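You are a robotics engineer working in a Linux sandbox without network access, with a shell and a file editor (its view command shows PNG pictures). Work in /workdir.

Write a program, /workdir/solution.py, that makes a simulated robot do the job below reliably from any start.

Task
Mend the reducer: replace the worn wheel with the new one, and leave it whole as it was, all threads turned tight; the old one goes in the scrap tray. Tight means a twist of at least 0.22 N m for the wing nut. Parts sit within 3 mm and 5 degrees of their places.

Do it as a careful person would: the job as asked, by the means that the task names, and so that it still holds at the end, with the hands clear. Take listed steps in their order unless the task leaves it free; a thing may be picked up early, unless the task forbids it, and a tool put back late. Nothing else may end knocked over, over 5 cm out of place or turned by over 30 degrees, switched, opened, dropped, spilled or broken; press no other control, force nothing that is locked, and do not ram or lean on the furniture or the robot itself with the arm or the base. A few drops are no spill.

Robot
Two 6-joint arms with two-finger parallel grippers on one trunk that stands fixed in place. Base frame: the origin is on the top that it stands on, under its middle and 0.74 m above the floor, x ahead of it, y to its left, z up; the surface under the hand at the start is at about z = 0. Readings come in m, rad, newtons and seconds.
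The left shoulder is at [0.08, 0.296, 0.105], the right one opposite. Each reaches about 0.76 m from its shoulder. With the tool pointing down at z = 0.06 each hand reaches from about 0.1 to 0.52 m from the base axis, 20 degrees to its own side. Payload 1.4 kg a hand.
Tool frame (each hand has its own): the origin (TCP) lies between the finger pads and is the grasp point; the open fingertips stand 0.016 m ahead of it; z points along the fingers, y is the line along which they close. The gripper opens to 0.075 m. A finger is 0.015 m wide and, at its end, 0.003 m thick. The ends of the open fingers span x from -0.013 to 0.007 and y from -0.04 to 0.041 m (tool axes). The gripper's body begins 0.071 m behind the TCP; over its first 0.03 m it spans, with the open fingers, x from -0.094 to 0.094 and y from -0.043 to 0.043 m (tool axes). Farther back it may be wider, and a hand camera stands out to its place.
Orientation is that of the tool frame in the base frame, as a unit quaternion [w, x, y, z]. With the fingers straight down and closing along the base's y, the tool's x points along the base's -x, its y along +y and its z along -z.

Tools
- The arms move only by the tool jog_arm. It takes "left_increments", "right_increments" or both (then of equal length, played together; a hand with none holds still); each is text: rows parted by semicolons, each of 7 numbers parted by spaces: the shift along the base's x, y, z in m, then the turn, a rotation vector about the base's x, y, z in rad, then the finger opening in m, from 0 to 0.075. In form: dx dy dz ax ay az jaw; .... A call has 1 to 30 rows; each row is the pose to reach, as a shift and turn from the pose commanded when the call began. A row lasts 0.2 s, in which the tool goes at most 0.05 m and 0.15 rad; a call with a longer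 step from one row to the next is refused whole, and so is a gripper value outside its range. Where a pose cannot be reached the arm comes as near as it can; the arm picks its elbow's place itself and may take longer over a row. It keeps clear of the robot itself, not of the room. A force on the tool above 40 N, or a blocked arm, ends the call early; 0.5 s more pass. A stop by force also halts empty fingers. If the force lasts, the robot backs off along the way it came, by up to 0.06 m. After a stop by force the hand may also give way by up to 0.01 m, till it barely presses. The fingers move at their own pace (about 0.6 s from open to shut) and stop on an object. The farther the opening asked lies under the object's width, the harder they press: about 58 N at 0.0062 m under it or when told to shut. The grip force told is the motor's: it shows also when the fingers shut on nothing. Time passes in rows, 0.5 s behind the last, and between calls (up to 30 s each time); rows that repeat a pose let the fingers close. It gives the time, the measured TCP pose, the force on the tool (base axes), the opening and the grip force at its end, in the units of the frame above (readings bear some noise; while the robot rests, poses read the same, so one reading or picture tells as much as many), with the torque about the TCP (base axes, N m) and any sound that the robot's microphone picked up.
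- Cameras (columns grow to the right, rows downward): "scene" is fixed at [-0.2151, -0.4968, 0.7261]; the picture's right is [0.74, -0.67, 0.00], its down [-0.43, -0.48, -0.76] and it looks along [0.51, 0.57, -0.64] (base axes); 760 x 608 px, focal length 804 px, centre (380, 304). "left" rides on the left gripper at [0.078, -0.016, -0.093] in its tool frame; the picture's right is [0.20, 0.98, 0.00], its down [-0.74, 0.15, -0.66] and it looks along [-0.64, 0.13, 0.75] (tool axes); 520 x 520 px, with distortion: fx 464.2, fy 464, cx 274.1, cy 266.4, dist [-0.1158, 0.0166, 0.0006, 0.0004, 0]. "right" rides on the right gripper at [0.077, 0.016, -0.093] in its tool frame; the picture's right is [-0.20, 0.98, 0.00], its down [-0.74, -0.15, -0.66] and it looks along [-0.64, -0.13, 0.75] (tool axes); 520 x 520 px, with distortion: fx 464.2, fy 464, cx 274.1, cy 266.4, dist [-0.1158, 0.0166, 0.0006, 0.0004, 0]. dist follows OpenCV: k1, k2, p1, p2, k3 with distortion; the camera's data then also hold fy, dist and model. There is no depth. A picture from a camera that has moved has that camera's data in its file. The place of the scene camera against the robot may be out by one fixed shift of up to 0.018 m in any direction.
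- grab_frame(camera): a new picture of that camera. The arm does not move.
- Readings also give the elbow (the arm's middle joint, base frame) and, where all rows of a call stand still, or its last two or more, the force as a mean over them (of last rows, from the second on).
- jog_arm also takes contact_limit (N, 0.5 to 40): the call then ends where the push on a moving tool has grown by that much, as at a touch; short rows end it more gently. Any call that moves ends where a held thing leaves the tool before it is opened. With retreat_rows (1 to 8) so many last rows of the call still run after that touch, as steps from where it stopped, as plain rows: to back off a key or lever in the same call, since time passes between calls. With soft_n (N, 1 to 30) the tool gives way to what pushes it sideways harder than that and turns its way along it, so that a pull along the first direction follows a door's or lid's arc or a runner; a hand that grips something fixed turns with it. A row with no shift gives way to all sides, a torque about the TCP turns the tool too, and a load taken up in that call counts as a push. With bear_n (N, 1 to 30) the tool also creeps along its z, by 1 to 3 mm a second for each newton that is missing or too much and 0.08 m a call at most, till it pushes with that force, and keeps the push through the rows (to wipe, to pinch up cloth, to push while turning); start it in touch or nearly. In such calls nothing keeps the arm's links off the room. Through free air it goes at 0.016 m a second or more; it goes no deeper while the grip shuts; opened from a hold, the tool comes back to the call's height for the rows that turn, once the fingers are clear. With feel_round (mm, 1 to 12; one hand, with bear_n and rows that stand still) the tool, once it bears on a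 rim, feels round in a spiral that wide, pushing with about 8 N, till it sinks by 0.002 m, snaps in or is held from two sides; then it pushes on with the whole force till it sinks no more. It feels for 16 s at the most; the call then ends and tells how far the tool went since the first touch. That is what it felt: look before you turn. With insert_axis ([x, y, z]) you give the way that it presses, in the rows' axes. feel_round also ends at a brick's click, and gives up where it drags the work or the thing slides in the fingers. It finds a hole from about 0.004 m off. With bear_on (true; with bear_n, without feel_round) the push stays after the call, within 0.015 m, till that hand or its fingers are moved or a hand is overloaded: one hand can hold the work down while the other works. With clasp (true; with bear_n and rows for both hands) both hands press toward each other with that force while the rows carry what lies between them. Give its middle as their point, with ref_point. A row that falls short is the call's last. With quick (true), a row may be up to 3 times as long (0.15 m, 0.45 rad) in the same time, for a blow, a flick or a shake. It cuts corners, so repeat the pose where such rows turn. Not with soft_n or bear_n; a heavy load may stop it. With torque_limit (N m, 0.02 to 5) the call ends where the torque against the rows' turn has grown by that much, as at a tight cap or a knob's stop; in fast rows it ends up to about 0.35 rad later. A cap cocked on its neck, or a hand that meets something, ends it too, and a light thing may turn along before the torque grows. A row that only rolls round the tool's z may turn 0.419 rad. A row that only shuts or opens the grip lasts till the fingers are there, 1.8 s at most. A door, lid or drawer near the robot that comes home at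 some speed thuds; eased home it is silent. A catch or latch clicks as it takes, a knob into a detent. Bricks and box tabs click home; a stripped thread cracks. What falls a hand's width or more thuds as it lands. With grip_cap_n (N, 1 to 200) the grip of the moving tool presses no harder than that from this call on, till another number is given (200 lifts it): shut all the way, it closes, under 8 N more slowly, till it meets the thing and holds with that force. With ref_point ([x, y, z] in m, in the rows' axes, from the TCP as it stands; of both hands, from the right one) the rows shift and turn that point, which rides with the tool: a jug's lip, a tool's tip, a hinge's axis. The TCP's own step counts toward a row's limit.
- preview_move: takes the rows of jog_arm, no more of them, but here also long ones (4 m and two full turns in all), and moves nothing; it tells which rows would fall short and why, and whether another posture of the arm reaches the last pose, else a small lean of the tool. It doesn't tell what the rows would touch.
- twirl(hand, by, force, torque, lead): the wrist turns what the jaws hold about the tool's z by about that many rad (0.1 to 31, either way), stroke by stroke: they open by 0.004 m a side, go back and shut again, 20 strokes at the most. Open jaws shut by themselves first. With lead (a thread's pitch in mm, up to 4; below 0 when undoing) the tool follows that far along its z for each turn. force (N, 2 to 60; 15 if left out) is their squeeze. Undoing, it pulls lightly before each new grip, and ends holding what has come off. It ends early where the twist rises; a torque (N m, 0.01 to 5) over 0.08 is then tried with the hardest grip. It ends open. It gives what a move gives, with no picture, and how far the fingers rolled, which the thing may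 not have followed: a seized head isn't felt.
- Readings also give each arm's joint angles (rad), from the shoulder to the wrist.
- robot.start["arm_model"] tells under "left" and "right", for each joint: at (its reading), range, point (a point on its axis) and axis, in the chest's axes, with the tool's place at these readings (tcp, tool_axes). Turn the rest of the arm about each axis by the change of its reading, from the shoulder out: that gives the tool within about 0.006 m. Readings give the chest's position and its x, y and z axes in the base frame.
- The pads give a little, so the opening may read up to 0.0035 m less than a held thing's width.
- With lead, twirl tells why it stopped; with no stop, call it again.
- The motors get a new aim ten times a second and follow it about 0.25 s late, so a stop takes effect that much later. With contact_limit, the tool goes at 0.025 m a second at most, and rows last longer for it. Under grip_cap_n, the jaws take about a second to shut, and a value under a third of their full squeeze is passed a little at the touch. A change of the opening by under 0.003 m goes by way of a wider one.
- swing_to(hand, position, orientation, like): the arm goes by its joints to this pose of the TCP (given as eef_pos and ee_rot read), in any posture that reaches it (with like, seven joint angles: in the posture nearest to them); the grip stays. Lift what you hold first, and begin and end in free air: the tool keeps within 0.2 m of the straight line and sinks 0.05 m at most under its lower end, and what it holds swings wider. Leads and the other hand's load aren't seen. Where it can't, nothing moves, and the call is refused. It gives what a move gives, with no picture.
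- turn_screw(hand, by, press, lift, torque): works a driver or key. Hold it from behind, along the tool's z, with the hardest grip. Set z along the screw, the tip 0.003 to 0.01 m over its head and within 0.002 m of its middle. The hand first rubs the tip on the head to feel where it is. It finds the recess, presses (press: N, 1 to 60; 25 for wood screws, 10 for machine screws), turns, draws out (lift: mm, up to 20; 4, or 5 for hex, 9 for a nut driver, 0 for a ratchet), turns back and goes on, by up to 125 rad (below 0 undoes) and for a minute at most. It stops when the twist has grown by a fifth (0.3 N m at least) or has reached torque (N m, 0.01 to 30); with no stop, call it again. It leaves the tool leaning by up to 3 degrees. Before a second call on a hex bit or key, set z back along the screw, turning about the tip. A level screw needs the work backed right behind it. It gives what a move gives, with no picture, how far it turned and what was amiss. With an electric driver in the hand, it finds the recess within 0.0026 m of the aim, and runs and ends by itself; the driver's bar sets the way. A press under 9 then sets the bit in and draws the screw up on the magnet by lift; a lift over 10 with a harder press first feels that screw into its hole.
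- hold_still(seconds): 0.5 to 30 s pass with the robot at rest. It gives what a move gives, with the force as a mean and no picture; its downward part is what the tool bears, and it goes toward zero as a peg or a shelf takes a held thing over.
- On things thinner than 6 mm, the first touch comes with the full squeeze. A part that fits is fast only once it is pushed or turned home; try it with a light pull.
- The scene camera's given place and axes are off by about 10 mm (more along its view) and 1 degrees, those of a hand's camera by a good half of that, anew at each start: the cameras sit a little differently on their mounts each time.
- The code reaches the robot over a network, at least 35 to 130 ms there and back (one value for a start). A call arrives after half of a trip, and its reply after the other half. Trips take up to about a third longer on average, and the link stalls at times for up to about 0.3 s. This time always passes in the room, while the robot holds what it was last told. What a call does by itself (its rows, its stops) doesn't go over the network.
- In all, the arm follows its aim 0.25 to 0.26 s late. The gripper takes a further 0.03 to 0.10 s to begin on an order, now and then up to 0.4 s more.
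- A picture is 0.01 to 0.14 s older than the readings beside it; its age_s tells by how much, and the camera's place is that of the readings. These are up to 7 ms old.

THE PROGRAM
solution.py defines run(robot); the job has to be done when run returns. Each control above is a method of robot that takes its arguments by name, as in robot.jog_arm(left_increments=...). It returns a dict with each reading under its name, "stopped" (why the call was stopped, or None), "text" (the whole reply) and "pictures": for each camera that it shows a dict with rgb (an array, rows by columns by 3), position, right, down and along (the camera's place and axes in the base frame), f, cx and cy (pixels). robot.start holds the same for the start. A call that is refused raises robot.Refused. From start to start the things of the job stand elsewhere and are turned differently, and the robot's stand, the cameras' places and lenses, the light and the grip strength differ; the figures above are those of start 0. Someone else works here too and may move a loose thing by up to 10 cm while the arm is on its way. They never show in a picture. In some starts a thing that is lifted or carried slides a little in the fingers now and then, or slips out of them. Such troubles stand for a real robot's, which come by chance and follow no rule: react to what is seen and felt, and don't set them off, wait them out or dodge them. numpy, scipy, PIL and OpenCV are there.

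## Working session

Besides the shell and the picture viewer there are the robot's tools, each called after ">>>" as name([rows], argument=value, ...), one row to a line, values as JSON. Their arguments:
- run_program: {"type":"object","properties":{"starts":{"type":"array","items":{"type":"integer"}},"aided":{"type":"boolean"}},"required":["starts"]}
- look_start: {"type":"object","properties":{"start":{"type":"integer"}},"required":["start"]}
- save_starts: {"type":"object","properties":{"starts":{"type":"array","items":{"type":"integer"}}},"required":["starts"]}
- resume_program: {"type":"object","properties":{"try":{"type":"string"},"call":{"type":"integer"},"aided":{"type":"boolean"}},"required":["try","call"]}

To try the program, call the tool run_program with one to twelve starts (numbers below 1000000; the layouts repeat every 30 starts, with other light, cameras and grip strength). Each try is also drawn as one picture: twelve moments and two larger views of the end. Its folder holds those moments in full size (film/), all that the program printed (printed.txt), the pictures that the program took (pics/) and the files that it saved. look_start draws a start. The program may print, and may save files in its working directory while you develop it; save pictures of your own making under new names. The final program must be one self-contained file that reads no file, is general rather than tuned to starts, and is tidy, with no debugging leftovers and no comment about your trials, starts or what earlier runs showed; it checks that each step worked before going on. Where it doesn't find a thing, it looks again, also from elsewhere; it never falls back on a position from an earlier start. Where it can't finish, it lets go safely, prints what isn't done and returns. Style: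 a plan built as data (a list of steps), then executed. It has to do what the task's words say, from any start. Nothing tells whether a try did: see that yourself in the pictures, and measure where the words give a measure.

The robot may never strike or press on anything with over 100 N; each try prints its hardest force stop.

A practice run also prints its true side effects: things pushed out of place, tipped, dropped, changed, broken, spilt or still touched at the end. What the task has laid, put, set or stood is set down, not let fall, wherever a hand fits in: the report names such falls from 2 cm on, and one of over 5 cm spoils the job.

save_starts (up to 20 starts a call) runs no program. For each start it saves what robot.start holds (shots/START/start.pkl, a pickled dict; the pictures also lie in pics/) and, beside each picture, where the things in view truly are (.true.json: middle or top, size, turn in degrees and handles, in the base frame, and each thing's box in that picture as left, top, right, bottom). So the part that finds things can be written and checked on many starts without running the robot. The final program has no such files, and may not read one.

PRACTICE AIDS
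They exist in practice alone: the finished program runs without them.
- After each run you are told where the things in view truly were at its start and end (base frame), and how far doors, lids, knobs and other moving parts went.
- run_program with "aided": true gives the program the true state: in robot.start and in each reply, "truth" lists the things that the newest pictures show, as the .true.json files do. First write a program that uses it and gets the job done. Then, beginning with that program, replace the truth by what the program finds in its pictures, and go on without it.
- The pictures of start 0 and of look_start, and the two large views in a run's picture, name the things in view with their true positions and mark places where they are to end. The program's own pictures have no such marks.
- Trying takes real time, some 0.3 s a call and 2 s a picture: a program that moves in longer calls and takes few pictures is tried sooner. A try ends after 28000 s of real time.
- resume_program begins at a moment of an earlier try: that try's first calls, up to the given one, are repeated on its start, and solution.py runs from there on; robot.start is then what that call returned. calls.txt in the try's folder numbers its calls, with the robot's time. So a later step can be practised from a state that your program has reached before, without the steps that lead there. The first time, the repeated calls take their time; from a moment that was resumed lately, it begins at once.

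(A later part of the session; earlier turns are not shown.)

View /workdir/pics/a.png

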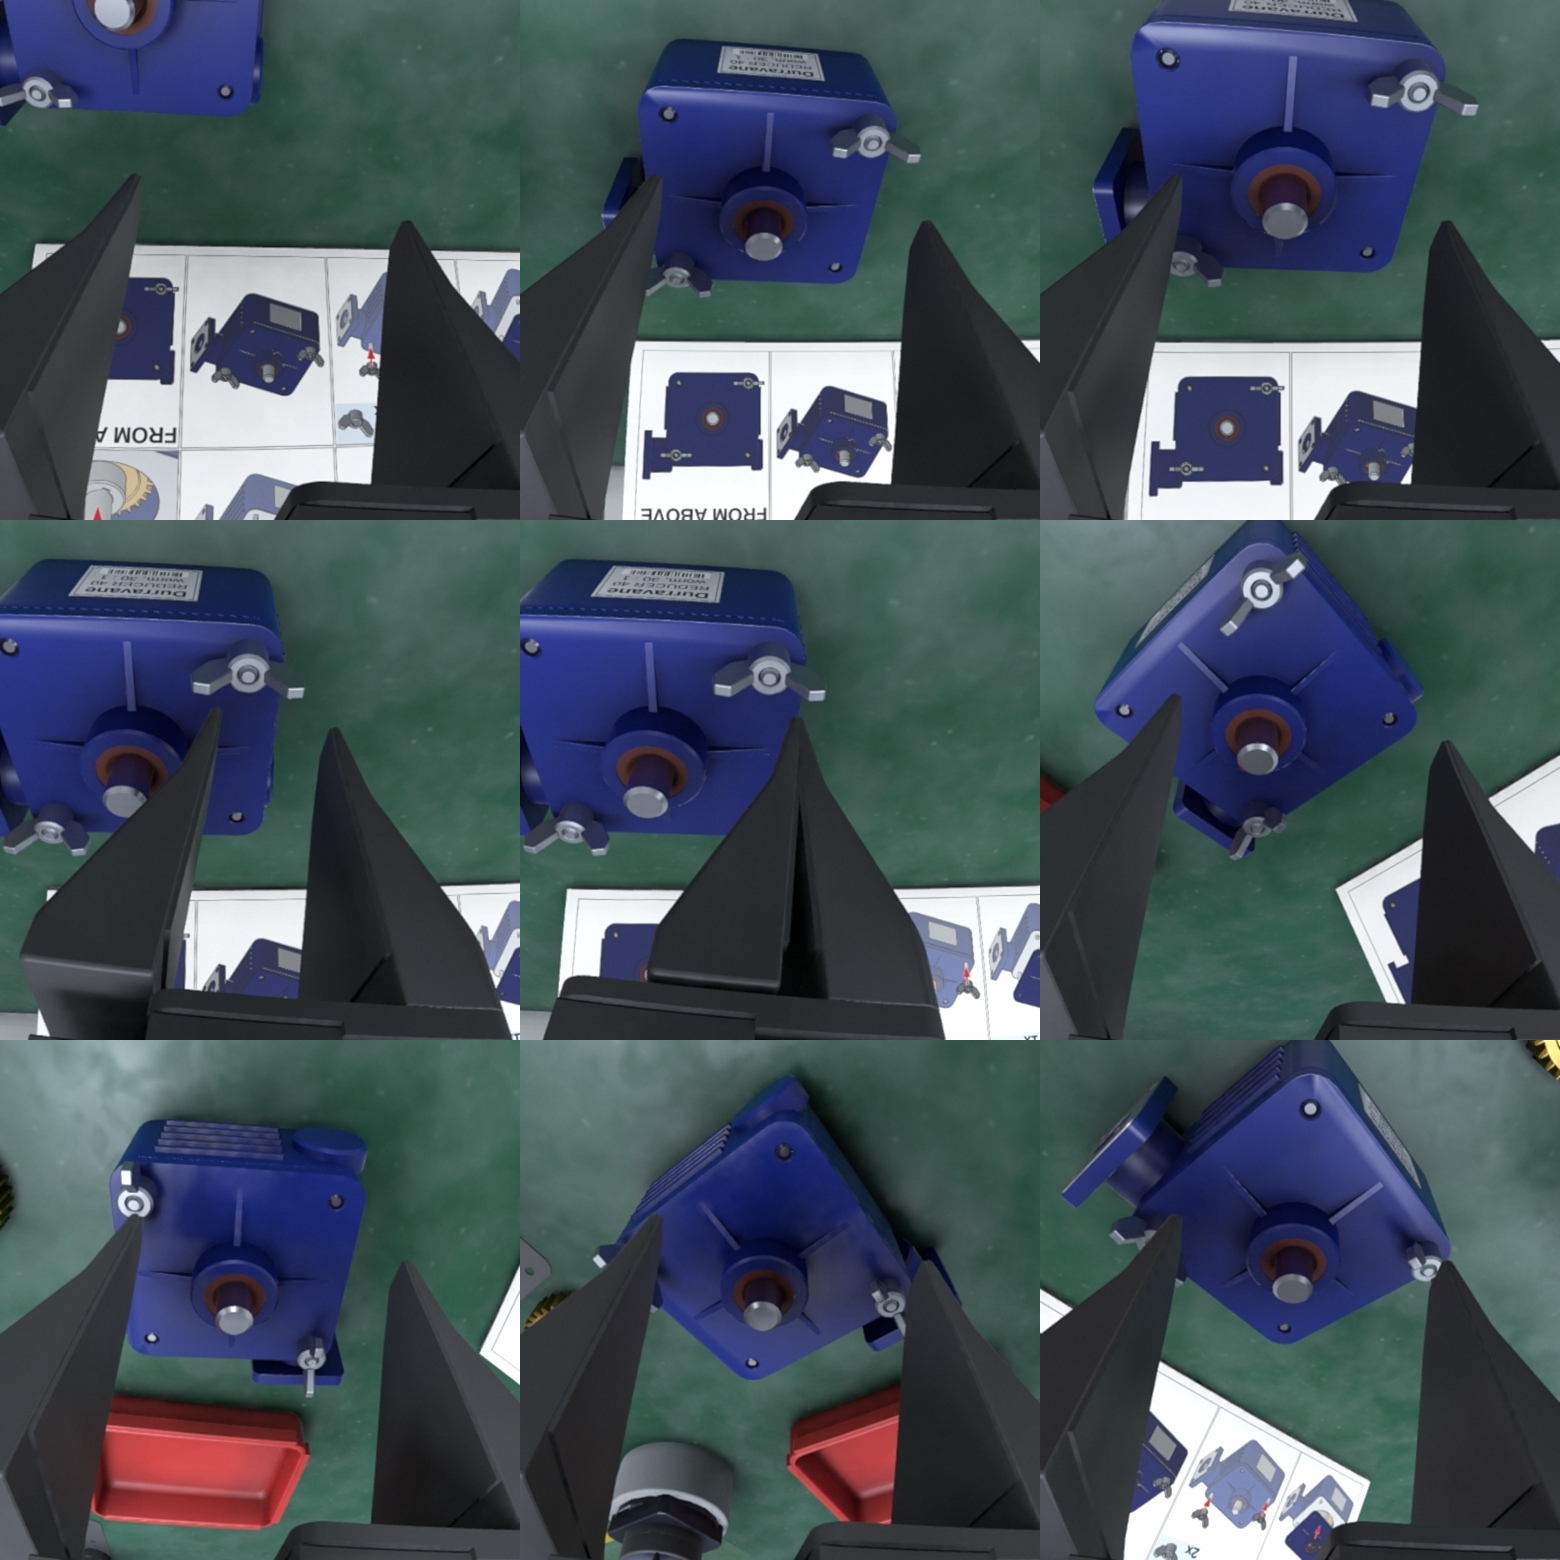

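```bash
mkdir -p /workdir/dev; cd /workdir; cat > dev/pnp0.py <<'EOF'
import numpy as np, pickle, cv2
from scipy.spatial.transform import Rotation as Rot
from scipy.optimize import least_squares
np.set_printoptions(precision=2,suppress=True,linewidth=160)
log=pickle.load(open('runs/003_start0/log.pkl','rb'))
obs={1:[(669,114),(872,143),(835,267),(676,277),(763,246)],
2:[(1168,59),(1419,93),(1367,252),(1184,266),(1285,219)],
3:[(10,647),(248,677),(236,817),(47,833),(124,801)],
4:[(531,648),(769,678),None,(569,834),(646,802)],
5:[(1124,711),(1262,591),(1388,718),(1258,828),(1258,759)],
6:[(151,1338),(133,1204),(336,1202),(311,1361),(234,1321)],
7:[None,None,(783,1152),(888,1305),(761,1315)],
8:[(1310,1109),(1427,1270),(1284,1328),None,(1293,1288)]}
obs[7][0]=(751,1363)
def R_of(q): return Rot.from_quat([q[1],q[2],q[3],q[0]]).as_matrix()
def proj(c,R,t,P):
    X=(P-t)@R
    x=X[:,0]/X[:,2];y=X[:,1]/X[:,2];r2=x*x+y*y;k1,k2,p1,p2,_=c['dist']
    d=1+k1*r2+k2*r2*r2
    return np.c_[c['f']*(x*d+2*p1*x*y+p2*(r2+2*x*x))+c['cx'],c['fy']*(y*d+p1*(r2+2*y*y)+2*p2*x*y)+c['cy']]
P=np.array([[.18,.11,.057],[.18,.19,.071],[.26,.19,.057],[.26,.11,.071],[.22,.15,.09]])
for i,o in obs.items():
    c=log[i][2]['pictures']['left']; r=log[i][1]
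    R=np.c_[c['right'],c['down'],c['along']]; t=c['position']; tcp=np.array(r['left_eef_pos'])
    ok=[k for k in range(5) if o[k]]; uv=np.array([o[k] for k in ok])-[(i%3)*520,(i//3)*520]
    def f(x):
        D=Rot.from_rotvec(x[:3]).as_matrix()
        return (proj(c,D@R,tcp+D@(t-tcp)+x[3:],P[ok])-uv).ravel()
    s=least_squares(f,np.zeros(6)); Rt=R_of(r['left_ee_rot'])
    print(i,np.degrees(s.x[:3]),s.x[3:]*1000,'tool',np.degrees(s.x[:3])@Rt,s.x[3:]@Rt*1000,np.abs(s.fun).max(),r['left_joint angles'])
EOF
python3 dev/pnp0.py; python3 -c "
from PIL import Image
W=Image.new('RGB',(1800,1020))
W.paste(Image.open('runs/003_start0/pics/012_left.png').crop((0,20,340,360)).resize((1020,1020),Image.BICUBIC),(0,0))
W.paste(Image.open('runs/003_start0/pics/015_left.png').crop((210,120,340,290)).resize((780,1020),Image.BICUBIC),(1020,0))
W.save('pics/a.png')"
```

```text
1 [ 2.51 -1.94 -5.84] [7.63 5.41 3.28] tool [-2.48 -1.97  5.85] [-7.65  5.42 -3.21] 1.5082629178340028 [0.78, -0.22, 0.0, 1.96, 1.4, 1.576, 0.78]
2 [ 3.23 -1.49 -6.3 ] [6.31 3.88 3.2 ] tool [-3.23 -1.52  6.29] [-6.33  3.87 -3.18] 2.2673724643329365 [0.679, -0.133, 0.0, 1.972, 1.306, 1.573, 0.682]
3 [ 3.77 -1.47 -5.34] [5.66 4.94 2.92] tool [-3.77 -1.47  5.34] [-5.64  4.97 -2.91] 1.6616346608752224 [0.59, -0.288, 0.0, 2.129, 1.3, 1.573, 0.585]
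4 [ 5.54 -2.11 -5.21] [4.48 3.89 5.12] tool [-5.54 -2.09  5.22] [-4.48  3.87 -5.13] 0.7872634428565561 [0.592, -0.293, 0.0, 2.135, 1.299, 1.569, 0.592]
5 [ 3.95 -2.87 -5.53] [ 9.05 -0.08  5.04] tool [-4.8   0.87  5.54] [-6.35  6.44 -5.05] 1.0787465574505575 [0.726, -0.168, 0.0, 1.958, 1.351, 1.567, -0.079]
6 [ 3.35 -2.96 -5.59] [ 8.19 -4.77  5.85] tool [-2.94  3.33  5.61] [-4.76  8.23 -5.81] 1.032816844427714 [0.737, -0.225, 0.0, 2.004, 1.36, 1.573, -0.838]
7 [ 4.18 -3.72 -5.45] [ 5.16 -6.52 10.22] tool [0.01 5.6  5.44] [ -1.41   8.18 -10.23] 0.2804952905417508 [0.763, -0.202, 0.0, 1.988, 1.358, 1.573, -1.539]
8 [ 2.17 -0.9  -5.67] [3.51 5.6  3.78] tool [-0.86 -2.21  5.66] [-6.47  1.38 -3.78] 0.17366543834918957 [0.744, -0.208, 0.0, 1.993, 1.361, 1.571, 1.546]
```

View /workdir/pics/a.png

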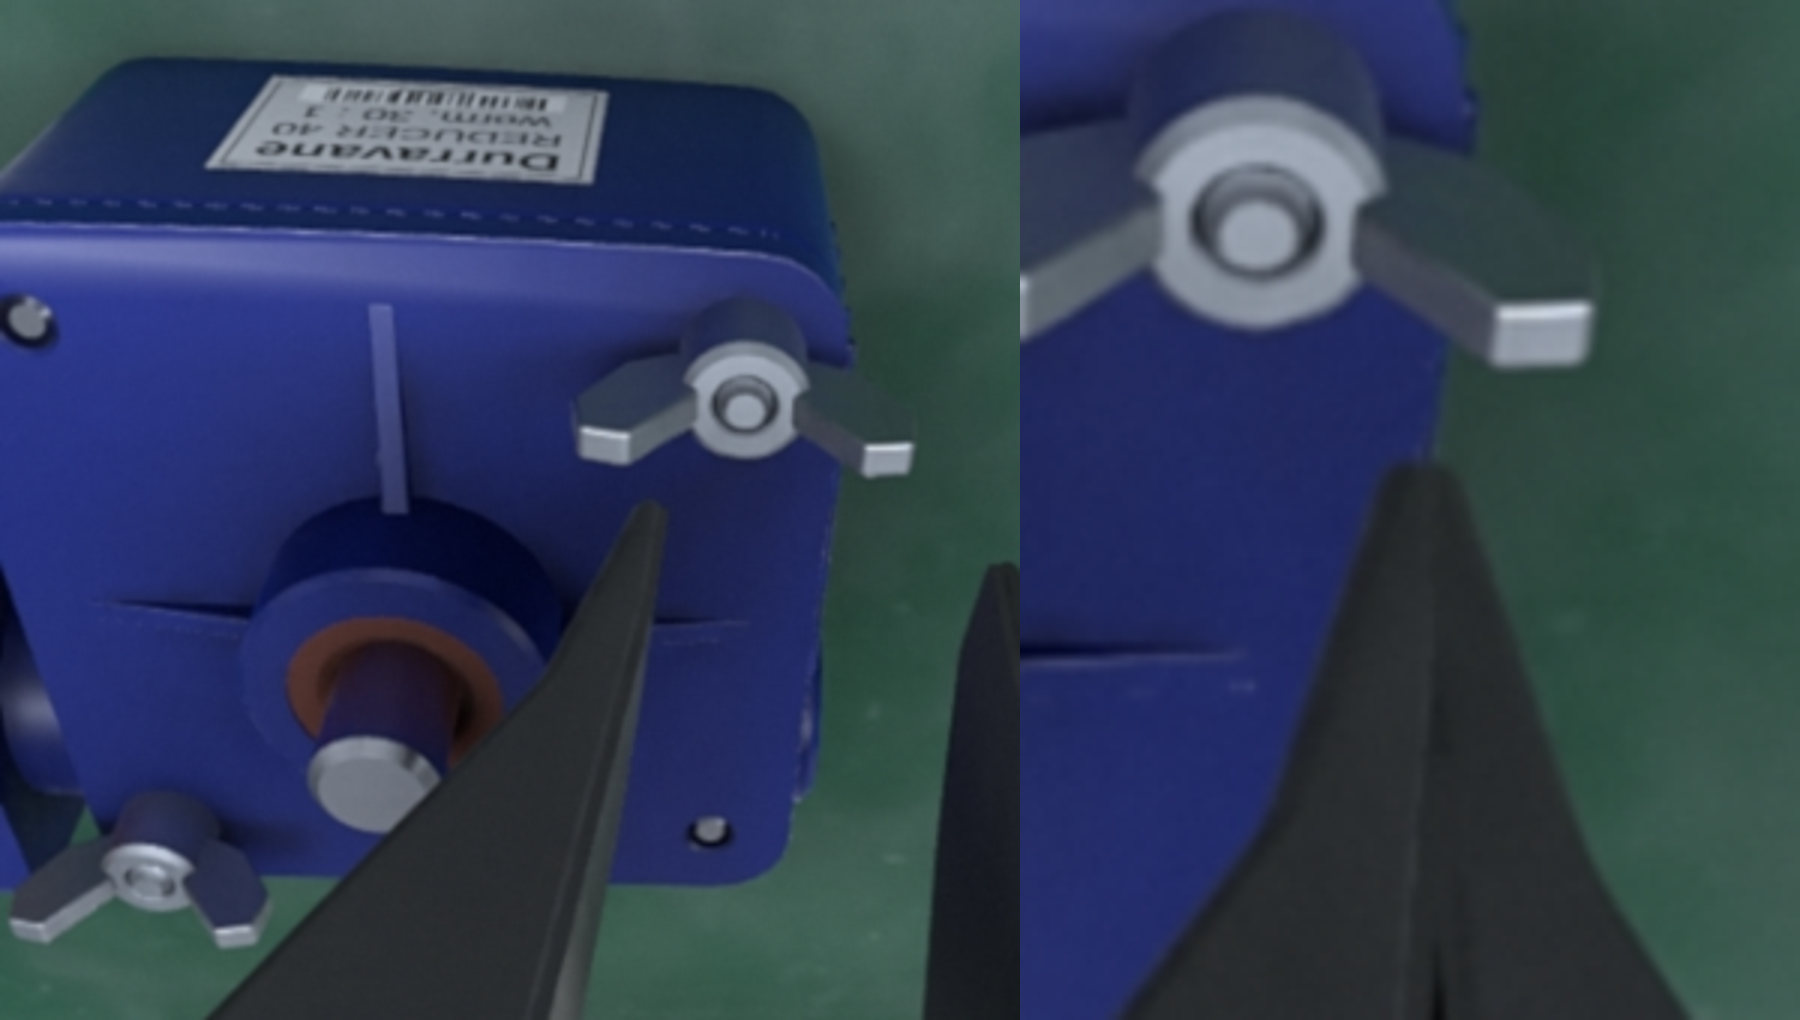

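```bash
cd /workdir; python3 -c "
import numpy as np, pickle
from PIL import Image
from scipy.spatial.transform import Rotation as Rot
np.set_printoptions(precision=3,suppress=True,linewidth=200)
def R_of(q): return Rot.from_quat([q[1],q[2],q[3],q[0]]).as_matrix()
for s in range(0,8):
  d=pickle.load(open(f'shots/{s}/start.pkl','rb'))
  for h in ['left','right']:
    c=d['pictures'][h]; R=R_of(d[h+'_ee_rot']); print(s,h[0],(c['position']-d[h+'_eef_pos'])@R*1000,c['right']@R,c['along']@R,c['f'],c['fy'],c['cx'],c['cy'],c['dist'],c['rgb'].shape)
  c=d['pictures']['scene']; print('   ',c['f'],c['rgb'].shape,c.get('dist'))
W=Image.new('RGB',(6*320,4*320))
for i in range(24): W.paste(Image.open(f'shots/{i//2+1}/pics/000_%s.png'%['left','right'][i%2]).resize((320,320)),((i%6)*320,(i//6)*320))
W.save('pics/a.png')
"
```

```text
0 l [ 76.549 -15.675 -93.329] [ 0.203  0.979 -0.002] [-0.643  0.135  0.754] 464.2 464.0 274.1 266.4 [-0.116  0.017  0.001  0.     0.   ] (520, 520, 3)
0 r [ 78.125  15.322 -93.988] [-0.203  0.979 -0.002] [-0.643 -0.132  0.754] 464.2 464.0 274.1 266.4 [-0.116  0.017  0.001  0.     0.   ] (520, 520, 3)
    804.1 (608, 760, 3) None
1 l [ 79.005 -16.655 -93.127] [0.201 0.98  0.   ] [-0.643  0.132  0.754] 464.2 464.0 274.1 266.4 [-0.116  0.017  0.001  0.     0.   ] (520, 520, 3)
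1 r [ 76.006  16.258 -94.02 ] [-0.203  0.979 -0.001] [-0.644 -0.133  0.754] 464.2 464.0 274.1 266.4 [-0.116  0.017  0.001  0.     0.   ] (520, 520, 3)
    755.9 (608, 760, 3) None
2 l [ 76.962 -17.062 -93.339] [ 0.203  0.979 -0.   ] [-0.643  0.133  0.754] 464.2 464.0 274.1 266.4 [-0.116  0.017  0.001  0.     0.   ] (520, 520, 3)
2 r [ 77.623  16.956 -93.89 ] [-0.204  0.979 -0.   ] [-0.644 -0.134  0.753] 464.2 464.0 274.1 266.4 [-0.116  0.017  0.001  0.     0.   ] (520, 520, 3)
    835.2 (608, 760, 3) None
3 l [ 76.23  -15.019 -92.84 ] [0.202 0.98  0.001] [-0.643  0.132  0.755] 464.2 464.0 274.1 266.4 [-0.116  0.017  0.001  0.     0.   ] (520, 520, 3)
3 r [ 78.529  15.522 -93.64 ] [-0.203  0.979 -0.   ] [-0.644 -0.133  0.754] 464.2 464.0 274.1 266.4 [-0.116  0.017  0.001  0.     0.   ] (520, 520, 3)
    835.2 (608, 760, 3) None
4 l [ 77.854 -17.049 -93.243] [ 0.202  0.979 -0.   ] [-0.643  0.133  0.755] 464.2 464.0 274.1 266.4 [-0.116  0.017  0.001  0.     0.   ] (520, 520, 3)
4 r [ 76.734  17.178 -94.018] [-0.203  0.979  0.   ] [-0.642 -0.133  0.755] 464.2 464.0 274.1 266.4 [-0.116  0.017  0.001  0.     0.   ] (520, 520, 3)
    835.2 (608, 760, 3) None
5 l [ 75.948 -16.761 -93.197] [ 0.203  0.979 -0.003] [-0.642  0.135  0.755] 464.2 464.0 274.1 266.4 [-0.116  0.017  0.001  0.     0.   ] (520, 520, 3)
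5 r [ 78.743  17.155 -93.883] [-0.204  0.979  0.001] [-0.641 -0.134  0.755] 464.2 464.0 274.1 266.4 [-0.116  0.017  0.001  0.     0.   ] (520, 520, 3)
    795.5 (608, 760, 3) None
6 l [ 78.36  -16.346 -93.004] [ 0.203  0.979 -0.   ] [-0.642  0.133  0.755] 464.2 464.0 274.1 266.4 [-0.116  0.017  0.001  0.     0.   ] (520, 520, 3)
6 r [ 76.468  16.355 -93.91 ] [-0.201  0.98   0.001] [-0.643 -0.133  0.754] 464.2 464.0 274.1 266.4 [-0.116  0.017  0.001  0.     0.   ] (520, 520, 3)
    835.2 (608, 760, 3) None
7 l [ 77.103 -15.206 -93.102] [0.202 0.979 0.002] [-0.644  0.132  0.754] 464.2 464.0 274.1 266.4 [-0.116  0.017  0.001  0.     0.   ] (520, 520, 3)
7 r [ 78.271  15.607 -93.722] [-0.202  0.979 -0.   ] [-0.644 -0.133  0.753] 464.2 464.0 274.1 266.4 [-0.116  0.017  0.001  0.     0.   ] (520, 520, 3)
    715.7 (608, 760, 3) None
```

View /workdir/pics/a.png

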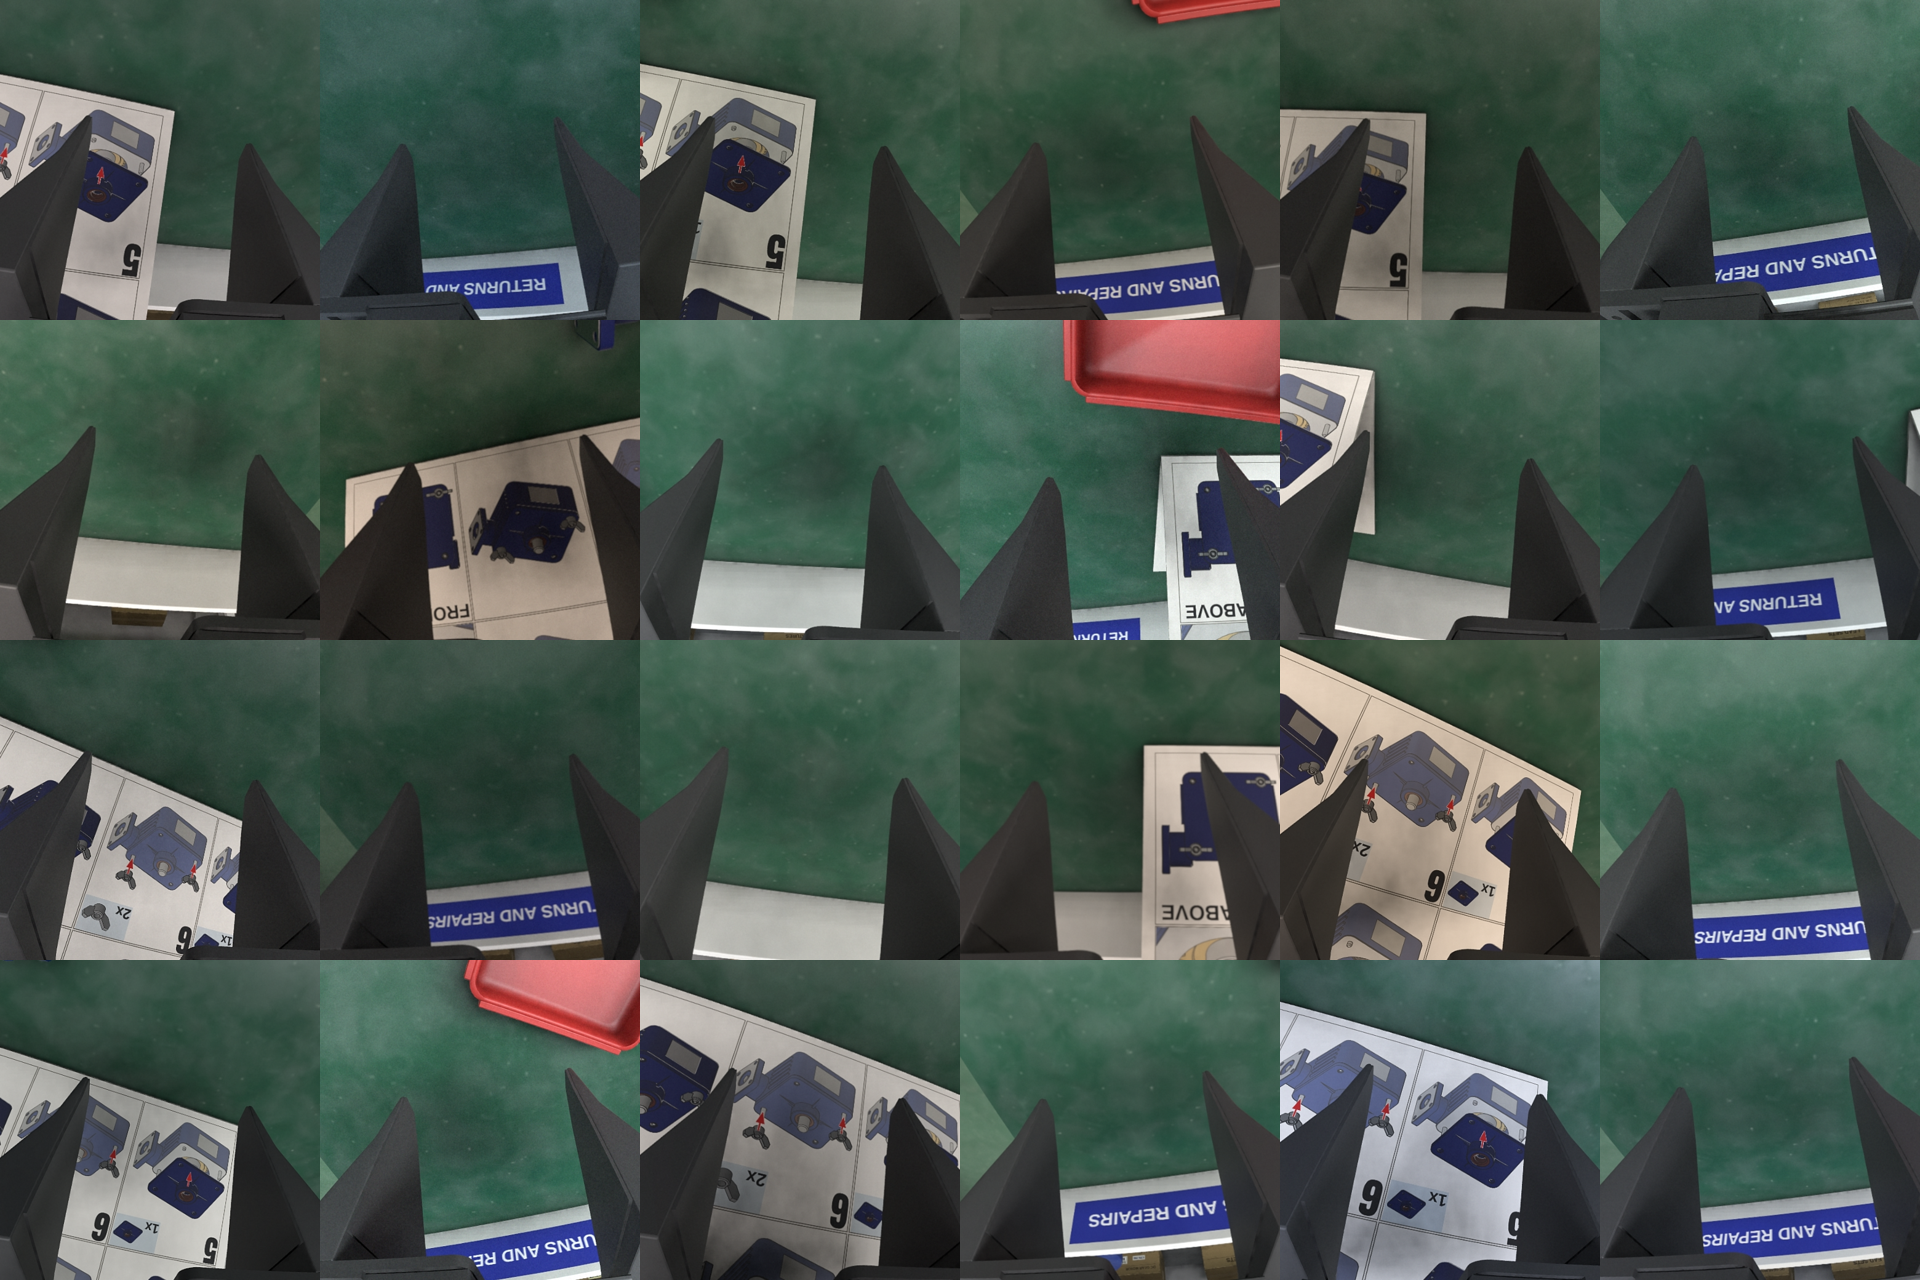

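```bash
cd /workdir; cat > dev/kin.py <<'EOF'
import numpy as np
import cv2
from scipy.spatial.transform import Rotation

JOINTS = [0, 1, 3, 4, 5, 6]
def rot(v): return Rotation.from_rotvec(v).as_matrix()
def rotvec(R): return Rotation.from_matrix(R).as_rotvec()
def pose(p=(0,0,0), R=np.eye(3)):
    T=np.eye(4); T[:3,:3]=R; T[:3,3]=p; return T
def inv(T): return pose(-T[:3,:3].T@T[:3,3], T[:3,:3].T)
def apply(T,P): return np.asarray(P)@T[:3,:3].T+T[:3,3]
def rz(a): return rot([0,0,a])
DOWN=np.diag([-1.,1,-1])
def read_pose(r,h):
    w,x,y,z=r[h+'_ee_rot']
    return pose(r[h+'_eef_pos'],Rotation.from_quat([x,y,z,w]).as_matrix())
def cam_pose(c):
    return pose(c['position'],Rotation.from_matrix(np.c_[c['right'],c['down'],c['along']]).as_matrix())
def gap(A,B):
    "shift and turn (base axes) that bring pose B to pose A"
    return np.r_[A[:3,3]-B[:3,3],rotvec(A[:3,:3]@B[:3,:3].T)]
class Chain:
    def __init__(s,start,h):
        m=start['arm_model'][h]; c=np.array(start['chest position'])
        s.at=np.array(m['at'])[JOINTS]; s.range=np.array(m['range'])[JOINTS]
        s.point=np.array(m['point'])[JOINTS]+c; s.axis=np.array(m['axis'])[JOINTS]
        s.axis/=np.linalg.norm(s.axis,axis=1)[:,None]
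        s.tool=pose(m['tcp']+c,Rotation.from_matrix(np.array(m['tool_axes']).T).as_matrix())
    def forward(s,q):
        T=np.eye(4); P=[];A=[]
        for p,a,R in zip(s.point,s.axis,rot(s.axis*(q-s.at)[:,None])):
            P.append(apply(T,p)); A.append(T[:3,:3]@a)
            T=T@pose(p-R@p,R)
        T=T@s.tool; P=np.array(P);A=np.array(A)
        return T,np.c_[np.cross(A,T[:3,3]-P),A].T,P
    def solve(s,T,q):
        q=np.array(q,float)
        for _ in range(40):
            F,J,_=s.forward(q); e=gap(T,F)
            if np.abs(e).max()<1e-6: return q
            d=np.linalg.solve(J.T@J+1e-6*np.eye(6),J.T@e)
            q+=d/max(1,np.abs(d).max()/0.4)
        return None
EOF
cat dev/kin.py > solution.py; cat >> solution.py <<'EOF'
import pickle
def run(robot):
    S=robot.start; log=[('start',S)]; last={'r':S}
    ch={h:Chain(S,h) for h in ['left','right']}
    cmd={h:read_pose(S,h) for h in ch}
    C=np.array([t['centre'] for t in S['truth'] if t['name']=='keyed shaft'][0]); C[2]=0.05
    def send(h,T,jaw,v=0.04,hold=0):
        d=gap(T,cmd[h]); n=int(max(1,np.ceil(np.linalg.norm(d[:3])/v),np.ceil(np.linalg.norm(d[3:])/0.14)))
        rows=[[*(d*(i+1)/n),jaw] for i in range(n)]; rows+=[rows[-1]]*hold
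        r=robot.jog_arm(**{h+'_increments':';'.join(' '.join('%.6f'%x for x in w) for w in rows)})
        cmd[h]=T; last['r']=r; r.pop('truth',None); log.append(('jog',h,T,r))
        if r['stopped']: print(r['text'])
        return r
    def pic(h,tag):
        r=robot.grab_frame(camera=h); log.append(('pic',h,tag,last['r'],r['pictures'][h]))
    rng=np.random.default_rng(1)
    hands=['left'] if C[1]>0.07 else ['right'] if C[1]<-0.07 else ['left','right']
    for h in hands:
        sg=1 if h=='left' else -1
        q=lambda:np.array(last['r'][h+'_joint angles'])[JOINTS]
        park=pose([0.25,sg*0.36,0.12],rz(sg*0.9)@DOWN)
        send(h,park,0.075)
        for j in [0.075,0.06,0.045,0.03,0.015,0.0]:
            send(h,park,j,hold=2); pic(h,'finger')
        send(h,pose([0.22,sg*0.28,0.18],DOWN),0.075)
        # roll about one axis
        base=pose([C[0],C[1],0.15],DOWN); q0=ch[h].solve(base,q())
        for a in np.linspace(-1.9,1.9,9):
            qq=q0.copy(); qq[5]=a; send(h,ch[h].forward(qq)[0],0.075,hold=1); pic(h,'roll')
        views=[]
        mount=inv(read_pose(S,h))@cam_pose(S['pictures'][h])
        while len(views)<26:
            yaw=-sg*rng.uniform(-0.8,2.6)
            R=rz(yaw)@rot([rng.uniform(-.4,.4),rng.uniform(-.3,.7),0])@DOWN
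            ray=R@mount[:3,:3]@np.array([rng.uniform(-.1,.1),rng.uniform(-.3,-.1),1])
            p=C-ray*rng.uniform(0.19,0.3)-R@mount[:3,3]
            if p[2]<0.125 or p[0]>0.29 or np.hypot(*p[:2])<0.18: continue
            T=pose(p,R); qq=ch[h].solve(T,q0)
            if qq is None or (qq<ch[h].range[:,0]+.08).any() or (qq>ch[h].range[:,1]-.05).any(): continue
            if np.hypot(*(ch[h].forward(qq)[2][3,:2]-[0.06,sg*0.3]))<0.16: continue
            views.append((yaw*sg,T))
        for _,T in sorted(views,key=lambda v:-v[0]):
            send(h,T,0.075,hold=1); pic(h,'view')
        send(h,base,0.075)
        # small joint steps
        qq=q0.copy()
        for step in [0.03]+[-0.004]*8+[0.004]*8+[-0.03,0,0,0.012,-0.012,0.02,-0.02]:
            qq=qq+step; send(h,ch[h].forward(qq)[0],0.075); log.append(('step',))
        send(h,pose([0.22,sg*0.28,0.18],DOWN),0.075); send(h,park,0.075)
    pickle.dump(log,open('log.pkl','wb'))
EOF
```

```text
(no output)
```

>>> run_program(starts=[15,23,8], aided=true)

```text
start 15: the program ran to its end; ended at 101 s after 111 calls; force stops 0; side effects: none; picture: runs/004_start15/film.png
truly, at the start (base frame, m): keyed shaft middle [0.22, 0.15, 0.047], turned -180.0 degrees; new wheel middle [0.344, 0.152, 0.016], turned 9.0 degrees; side cover middle [0.22, 0.15, 0.061], turned -90.0 degrees; wing nut middle [0.18, 0.19, 0.069], turned -90.0 degrees; wing nut middle [0.26, 0.11, 0.069], turned -90.0 degrees; scrap tray top [0.174, -0.099, 0.004], turned 100.0 degrees; leaflet middle [0.539, 0.143, 0.133], turned -88.0 degrees; reducer housing middle [0.227, 0.14, 0.036], turned -90.0 degrees; scrap tray middle [0.174, -0.099, 0.018], turned 100.0 degrees
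truly, at the end (base frame, m): keyed shaft middle [0.22, 0.15, 0.047], turned -180.0 degrees; new wheel middle [0.344, 0.152, 0.016], turned 9.0 degrees; side cover middle [0.22, 0.15, 0.061], turned -90.0 degrees; wing nut middle [0.18, 0.19, 0.069], turned -90.0 degrees; wing nut middle [0.26, 0.11, 0.069], turned -90.0 degrees; scrap tray top [0.174, -0.099, 0.004], turned 100.0 degrees; reducer housing middle [0.227, 0.14, 0.036], turned -90.0 degrees; scrap tray middle [0.174, -0.099, 0.018], turned 100.0 degrees; leaflet middle [0.539, 0.143, 0.133], turned -88.0 degrees

start 23: the program ran to its end; ended at 185 s after 222 calls; force stops 0; side effects: none; picture: runs/004_start23/film.png
truly, at the start (base frame, m): keyed shaft middle [0.22, 0.05, 0.047], turned -180.0 degrees; new wheel middle [0.063, 0.155, 0.016], turned 44.0 degrees; side cover middle [0.22, 0.05, 0.061], turned -90.0 degrees; wing nut middle [0.18, 0.09, 0.069], turned -90.0 degrees; wing nut middle [0.26, 0.01, 0.069], turned -90.0 degrees; scrap tray top [0.254, -0.185, 0.004], turned 46.0 degrees; scrap tray middle [0.254, -0.185, 0.018], turned 46.0 degrees; leaflet middle [0.551, 0.084, 0.133], turned -92.0 degrees; reducer housing middle [0.227, 0.04, 0.036], turned -90.0 degrees
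truly, at the end (base frame, m): keyed shaft middle [0.22, 0.05, 0.047], turned -180.0 degrees; new wheel middle [0.063, 0.155, 0.016], turned 44.0 degrees; side cover middle [0.22, 0.05, 0.061], turned -90.0 degrees; wing nut middle [0.18, 0.09, 0.069], turned -90.0 degrees; wing nut middle [0.26, 0.01, 0.069], turned -90.0 degrees; scrap tray top [0.254, -0.185, 0.004], turned 46.0 degrees; scrap tray middle [0.254, -0.185, 0.018], turned 46.0 degrees; reducer housing middle [0.227, 0.04, 0.036], turned -90.0 degrees; leaflet middle [0.551, 0.084, 0.133], turned -92.0 degrees

start 8: the program ran to its end; ended at 93 s after 111 calls; force stops 0; side effects: none; picture: runs/004_start8/film.png
truly, at the start (base frame, m): keyed shaft middle [0.22, -0.15, 0.047], turned -180.0 degrees; new wheel middle [0.318, -0.002, 0.016], turned -90.0 degrees; side cover middle [0.22, -0.15, 0.061], turned -90.0 degrees; wing nut middle [0.18, -0.11, 0.069], turned -90.0 degrees; wing nut middle [0.26, -0.19, 0.069], turned -90.0 degrees; reducer housing middle [0.227, -0.16, 0.036], turned -90.0 degrees; leaflet middle [0.544, -0.083, 0.133], turned -93.0 degrees; scrap tray middle [0.189, -0.511, 0.018], turned -103.0 degrees
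truly, at the end (base frame, m): keyed shaft middle [0.22, -0.15, 0.047], turned -180.0 degrees; new wheel middle [0.318, -0.002, 0.016], turned -90.0 degrees; side cover middle [0.22, -0.15, 0.061], turned -90.0 degrees; wing nut middle [0.18, -0.11, 0.069], turned -90.0 degrees; wing nut middle [0.26, -0.19, 0.069], turned -90.0 degrees; scrap tray top [0.189, -0.511, 0.004], turned -103.0 degrees; scrap tray middle [0.189, -0.511, 0.018], turned -103.0 degrees; reducer housing middle [0.227, -0.16, 0.036], turned -90.0 degrees; leaflet middle [0.544, -0.083, 0.133], turned -93.0 degrees
```

```bash
cd /workdir; cat runs/004_*/printed.txt | head -20; cat > dev/fric.py <<'EOF'
import sys,pickle; sys.path.insert(0,'dev')
from kin import *
np.set_printoptions(precision=1,suppress=True,linewidth=200)
log=pickle.load(open(sys.argv[1],'rb')); S=log[0][1]; ch={h:Chain(S,h) for h in ['left','right']}
E=[];TA=[]
for i,e in enumerate(log):
    if e[0]=='jog':
        _,h,T,r=e; q=np.array(r[h+'_joint angles'])[JOINTS]; qr=ch[h].solve(read_pose(r,h),q); qc=ch[h].solve(T,q)
        F,J,_=ch[h].forward(q); tau=J.T@np.r_[r[h+'_force'],r[h+'_moment']]
        E.append(qc-qr);TA.append(tau)
        if i+1<len(log) and log[i+1][0]=='step' or i%9==0: print(i,(qc-qr)*1000,tau*10,(qr-q)*1000,gap(T,read_pose(r,h))[:3]*1000)
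E=np.array(E);TA=np.array(TA)
for j in range(6):
    p=np.polyfit(E[:,j],TA[:,j],1); print(j,p,np.std(TA[:,j]-np.polyval(p,E[:,j])),np.percentile(E[:,j]*1000,[2,10,50,90,98]))
EOF
python3 dev/fric.py runs/004_start15/log.pkl;python3 dev/fric.py runs/004_start8/log.pkl | tail -6; python3 -c "
import pickle,numpy as np
from PIL import Image
log=pickle.load(open('runs/004_start8/log.pkl','rb'))
P=[e[4]['rgb'] for e in log if e[0]=='pic']
W=Image.new('RGB',(7*260,6*260))
for i,p in enumerate(P): W.paste(Image.fromarray(p).resize((260,260)),((i%7)*260,(i//7)*260))
W.save('pics/a.png')"
```

```text
27 [ 26.3   7.6 -29.1  25.7  -4.3 -36.1] [ 1.6 -1.  -3.4 -1.1 -0.9 -0.3] [ 0.7  1.9 -1.3 -1.3  1.1  0.1] [-4.7 -3.8  5.8]
45 [ 26.   17.9 -45.6  37.5 -14.5 -42.1] [ 3.5  4.2 12.1  5.3 -0.2 -0.4] [-0.2  0.8 -1.8  0.9  1.   2.1] [-3.8 -5.5  8.2]
63 [ 38.7   5.  -33.5  23.2 -14.1 -29.5] [ 3.7  2.3 11.1  5.9 -0.6  0.6] [ 0.5  2.6 -2.8 -0.3  1.2  1.7] [-1.1 -8.4  7.1]
81 [ 26.2   7.3 -42.4  41.4  -8.7 -30.5] [ 1.3  2.3  4.1 -0.7 -2.6  0.9] [ 0.8 -0.8  1.7 -1.8  1.1 -1.3] [-3.1 -5.7  9. ]
86 [ 34.8  19.9 -28.3  35.2   0.7 -28.1] [-0.6 -0.5 -0.2  0.1  0.4 -0.4] [-0.9  1.6 -2.1  0.2  0.1 -0.8] [-5.9 -3.3  3.9]
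88 [ 31.4  14.8 -33.5  30.5  -3.7 -33.6] [-1.3 -2.7 -5.6 -1.6  0.1  0.2] [ 0.6  1.7 -2.9  0.9  1.5  0.7] [-4.1 -4.4  5.7]
90 [ 29.1   9.6 -36.7  25.5  -6.5 -35.9] [ 1.   1.2  1.8  0.6 -0.4 -0. ] [-0.1  2.9 -1.7 -0.1  0.4 -1. ] [-2.7 -5.4  7.1]
92 [ 26.1   8.3 -41.8  27.  -11.1 -40.8] [ 1.7  0.5  1.9  1.2 -1.4 -0.3] [-1.1  1.2 -0.6  0.4  0.9 -0.1] [-2.1 -5.8  8.6]
94 [ 27.9   3.8 -45.6  24.3 -11.  -38.9] [ 2.2  2.4  6.6  2.9 -1.1  0.2] [ 0.1  0.7 -0.8  0.1  0.8  1. ] [-1.3 -6.9 10.1]
96 [ 28.8   6.7 -48.   26.7  -8.9 -39.7] [ 2.3  0.9 -0.1 -0.7 -1.7  0.9] [-0.9  1.8 -2.4  0.7  1.8 -0.3] [-1.3 -6.8 10.1]
98 [ 26.7   4.3 -51.4  25.8  -9.6 -31.6] [-0.9  1.2 -3.7 -4.5  0.8 -0.1] [ 0.2  0.1 -1.  -2.4 -0.5 -2.3] [-0.3 -7.4 11.3]
100 [ 25.8   3.8 -49.3  21.4  -8.1 -34.4] [ 2.6  3.8  8.1  2.5 -0.9  0.3] [ 1.1  0.6 -2.1 -0.1  0.9  0.4] [ 0.3 -7.2 10.8]
102 [ 27.3  10.7 -52.9  28.3  -6.1 -34.7] [ 2.8  1.6  2.4  0.6 -1.4  0.6] [ 0.6 -0.2 -2.5 -0.9 -1.1 -0.2] [-0.2 -6.8 10.5]
104 [ 32.2  13.3 -48.5  30.4  -2.5 -29.9] [ 3.8  0.6  1.5  0.6 -2.8  0.6] [-0.2  1.1 -2.9  0.  -0.7 -1. ] [-1.7 -6.5  9. ]
106 [ 33.6  17.1 -44.3  33.2  -0.1 -26.5] [ 0.9  0.6  1.4  0.2 -0.9  0.2] [ 0.4  1.4 -3.1  1.2  0.9 -0.5] [-2.8 -5.7  7.4]
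108 [ 33.   21.5 -41.9  36.    0.8 -27. ] [ 1.2 -2.  -4.7 -1.5 -1.6  0.2] [-0.1  0.9 -1.5  0.4 -1.  -0.9] [-3.5 -4.9  6.1]
110 [ 30.6  20.  -38.   34.7   0.5 -29.6] [-2.3 -0.6  0.4  0.7  1.5 -0.7] [ 1.4  1.5 -1.4  0.7 -0.7 -1.3] [-3.6 -4.   5.6]
112 [ 32.1  20.6 -35.7  37.    2.2 -28.2] [-1.1 -5.3 -6.5  0.1 -0.1 -0.6] [-0.1 -0.1 -1.7  0.4 -1.4 -0.7] [-4.4 -3.5  5.1]
114 [ 32.5  21.5 -32.2  35.3   0.8 -28. ] [-1.4 -2.  -2.3 -0.1  0.8 -0.8] [ 0.5  1.  -2.2  1.1  2.   2.1] [-4.9 -3.5  4.2]
116 [ 35.6  24.1 -35.9  39.9   3.7 -23. ] [-0.6 -3.  -5.9 -1.6 -0.3 -0.2] [-0.7  0.4 -1.5 -1.5  0.1 -1. ] [-5.1 -3.7  4.7]
118 [ 34.6  19.8 -31.7  33.   -0.2 -24.5] [-0.8 -1.4  0.7  1.9  0.9 -1.1] [ 1.3  1.7 -1.7 -0.6  1.   0.5] [-4.9 -4.3  4.5]
120 [ 29.1   7.6 -54.5  23.8  -7.8 -33.1] [ 2.1  4.   8.2  2.8 -0.9  0.6] [-1.1 -0.1  1.1 -2.4 -1.4 -0.9] [ 0.5 -8.2 11.3]
122 [ 29.7   6.1 -49.1  22.7  -7.3 -34.4] [-0.3  4.5  3.  -2.4  0.7  0.3] [-1.7  1.4 -0.2 -1.3 -1.8  0.5] [-0.4 -7.6 10.4]
124 [ 29.9   5.7 -48.5  22.4  -7.4 -34.2] [-0.4  3.1  4.1 -0.2  0.7  0.5] [-2.   1.8 -0.9 -1.  -1.8  0.3] [-0.5 -7.6 10.3]
126 [ 33.9  17.8 -37.3  31.6   0.  -30.3] [ 1.1  1.2  8.   4.3  0.2 -0.8] [-1.  -0.3 -0.  -0.2 -0.2 -0.7] [-3.7 -4.9  5.8]
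128 [ 27.3   6.3 -45.8  20.8  -8.5 -36.8] [ 0.8  3.6  6.7  1.8 -0.2  0.3] [ 0.7  1.2 -2.6  0.6  1.3  0.9] [-0.4 -7.1  9.6]
130 [ 35.3  20.9 -27.2  30.9  -3.4 -27.2] [-1.8 -1.   2.5  2.9  1.  -0.7] [-1.3  1.6 -1.2  1.5  1.2 -0.7] [-5.8 -4.5  3.2]
132 [ 31.5   2.  -45.8  21.8  -6.2 -30.7] [-1.2  3.4  6.9  2.2  1.5 -0.1] [-1.5  2.5 -2.6 -0.4 -1.  -2.3] [-1.1 -7.5 10.4]
135 [ 15.1  -1.9  -6.2  25.7  -8.9 -36.2] [ 1.3 -2.1 -1.5  2.2 -1.1 -0.2] [-0.3  2.  -0.6  0.5 -0.3  0.2] [-4.  -5.2  2.8]
0 [-3.9  0.2] 0.18052971591317007 [-9.7 12.9 31.6 42.  46.9]
1 [-2.6  0. ] 0.22564266797840474 [-5.  -1.5  8.9 23.  32.2]
2 [-20.8  -0.7] 0.5255626808710713 [-53.  -49.4 -36.9  -5.6   2.7]
3 [ 9.3 -0.2] 0.2985300785275266 [-2.9 12.7 27.3 37.5 40.7]
4 [ 7.2 -0. ] 0.12241754501109454 [-13.7 -10.8  -1.8   8.6  10.6]
5 [-0.2 -0. ] 0.05817675372155674 [-41.7 -39.  -29.6 -12.8   1.3]
0 [-2.8  0.1] 0.1897544650734813 [ 1.6 31.4 47.3 60.3 69.9]
1 [ 1. -0.] 0.21840070439920992 [-10.9  -5.7  14.3  33.   37.1]
2 [-13.3  -0.7] 0.6036552501090309 [-67.  -62.6 -46.9  -7.3   7.7]
3 [ 9.4 -0.4] 0.35976874811775317 [-8.   8.7 27.9 40.4 42.4]
4 [8.4 0. ] 0.13664068527190573 [-12.1  -9.1   0.1   6.8  13.4]
5 [-0.3 -0. ] 0.08013223041265619 [-65.5 -57.9 -46.2 -23.2  10.6]
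```

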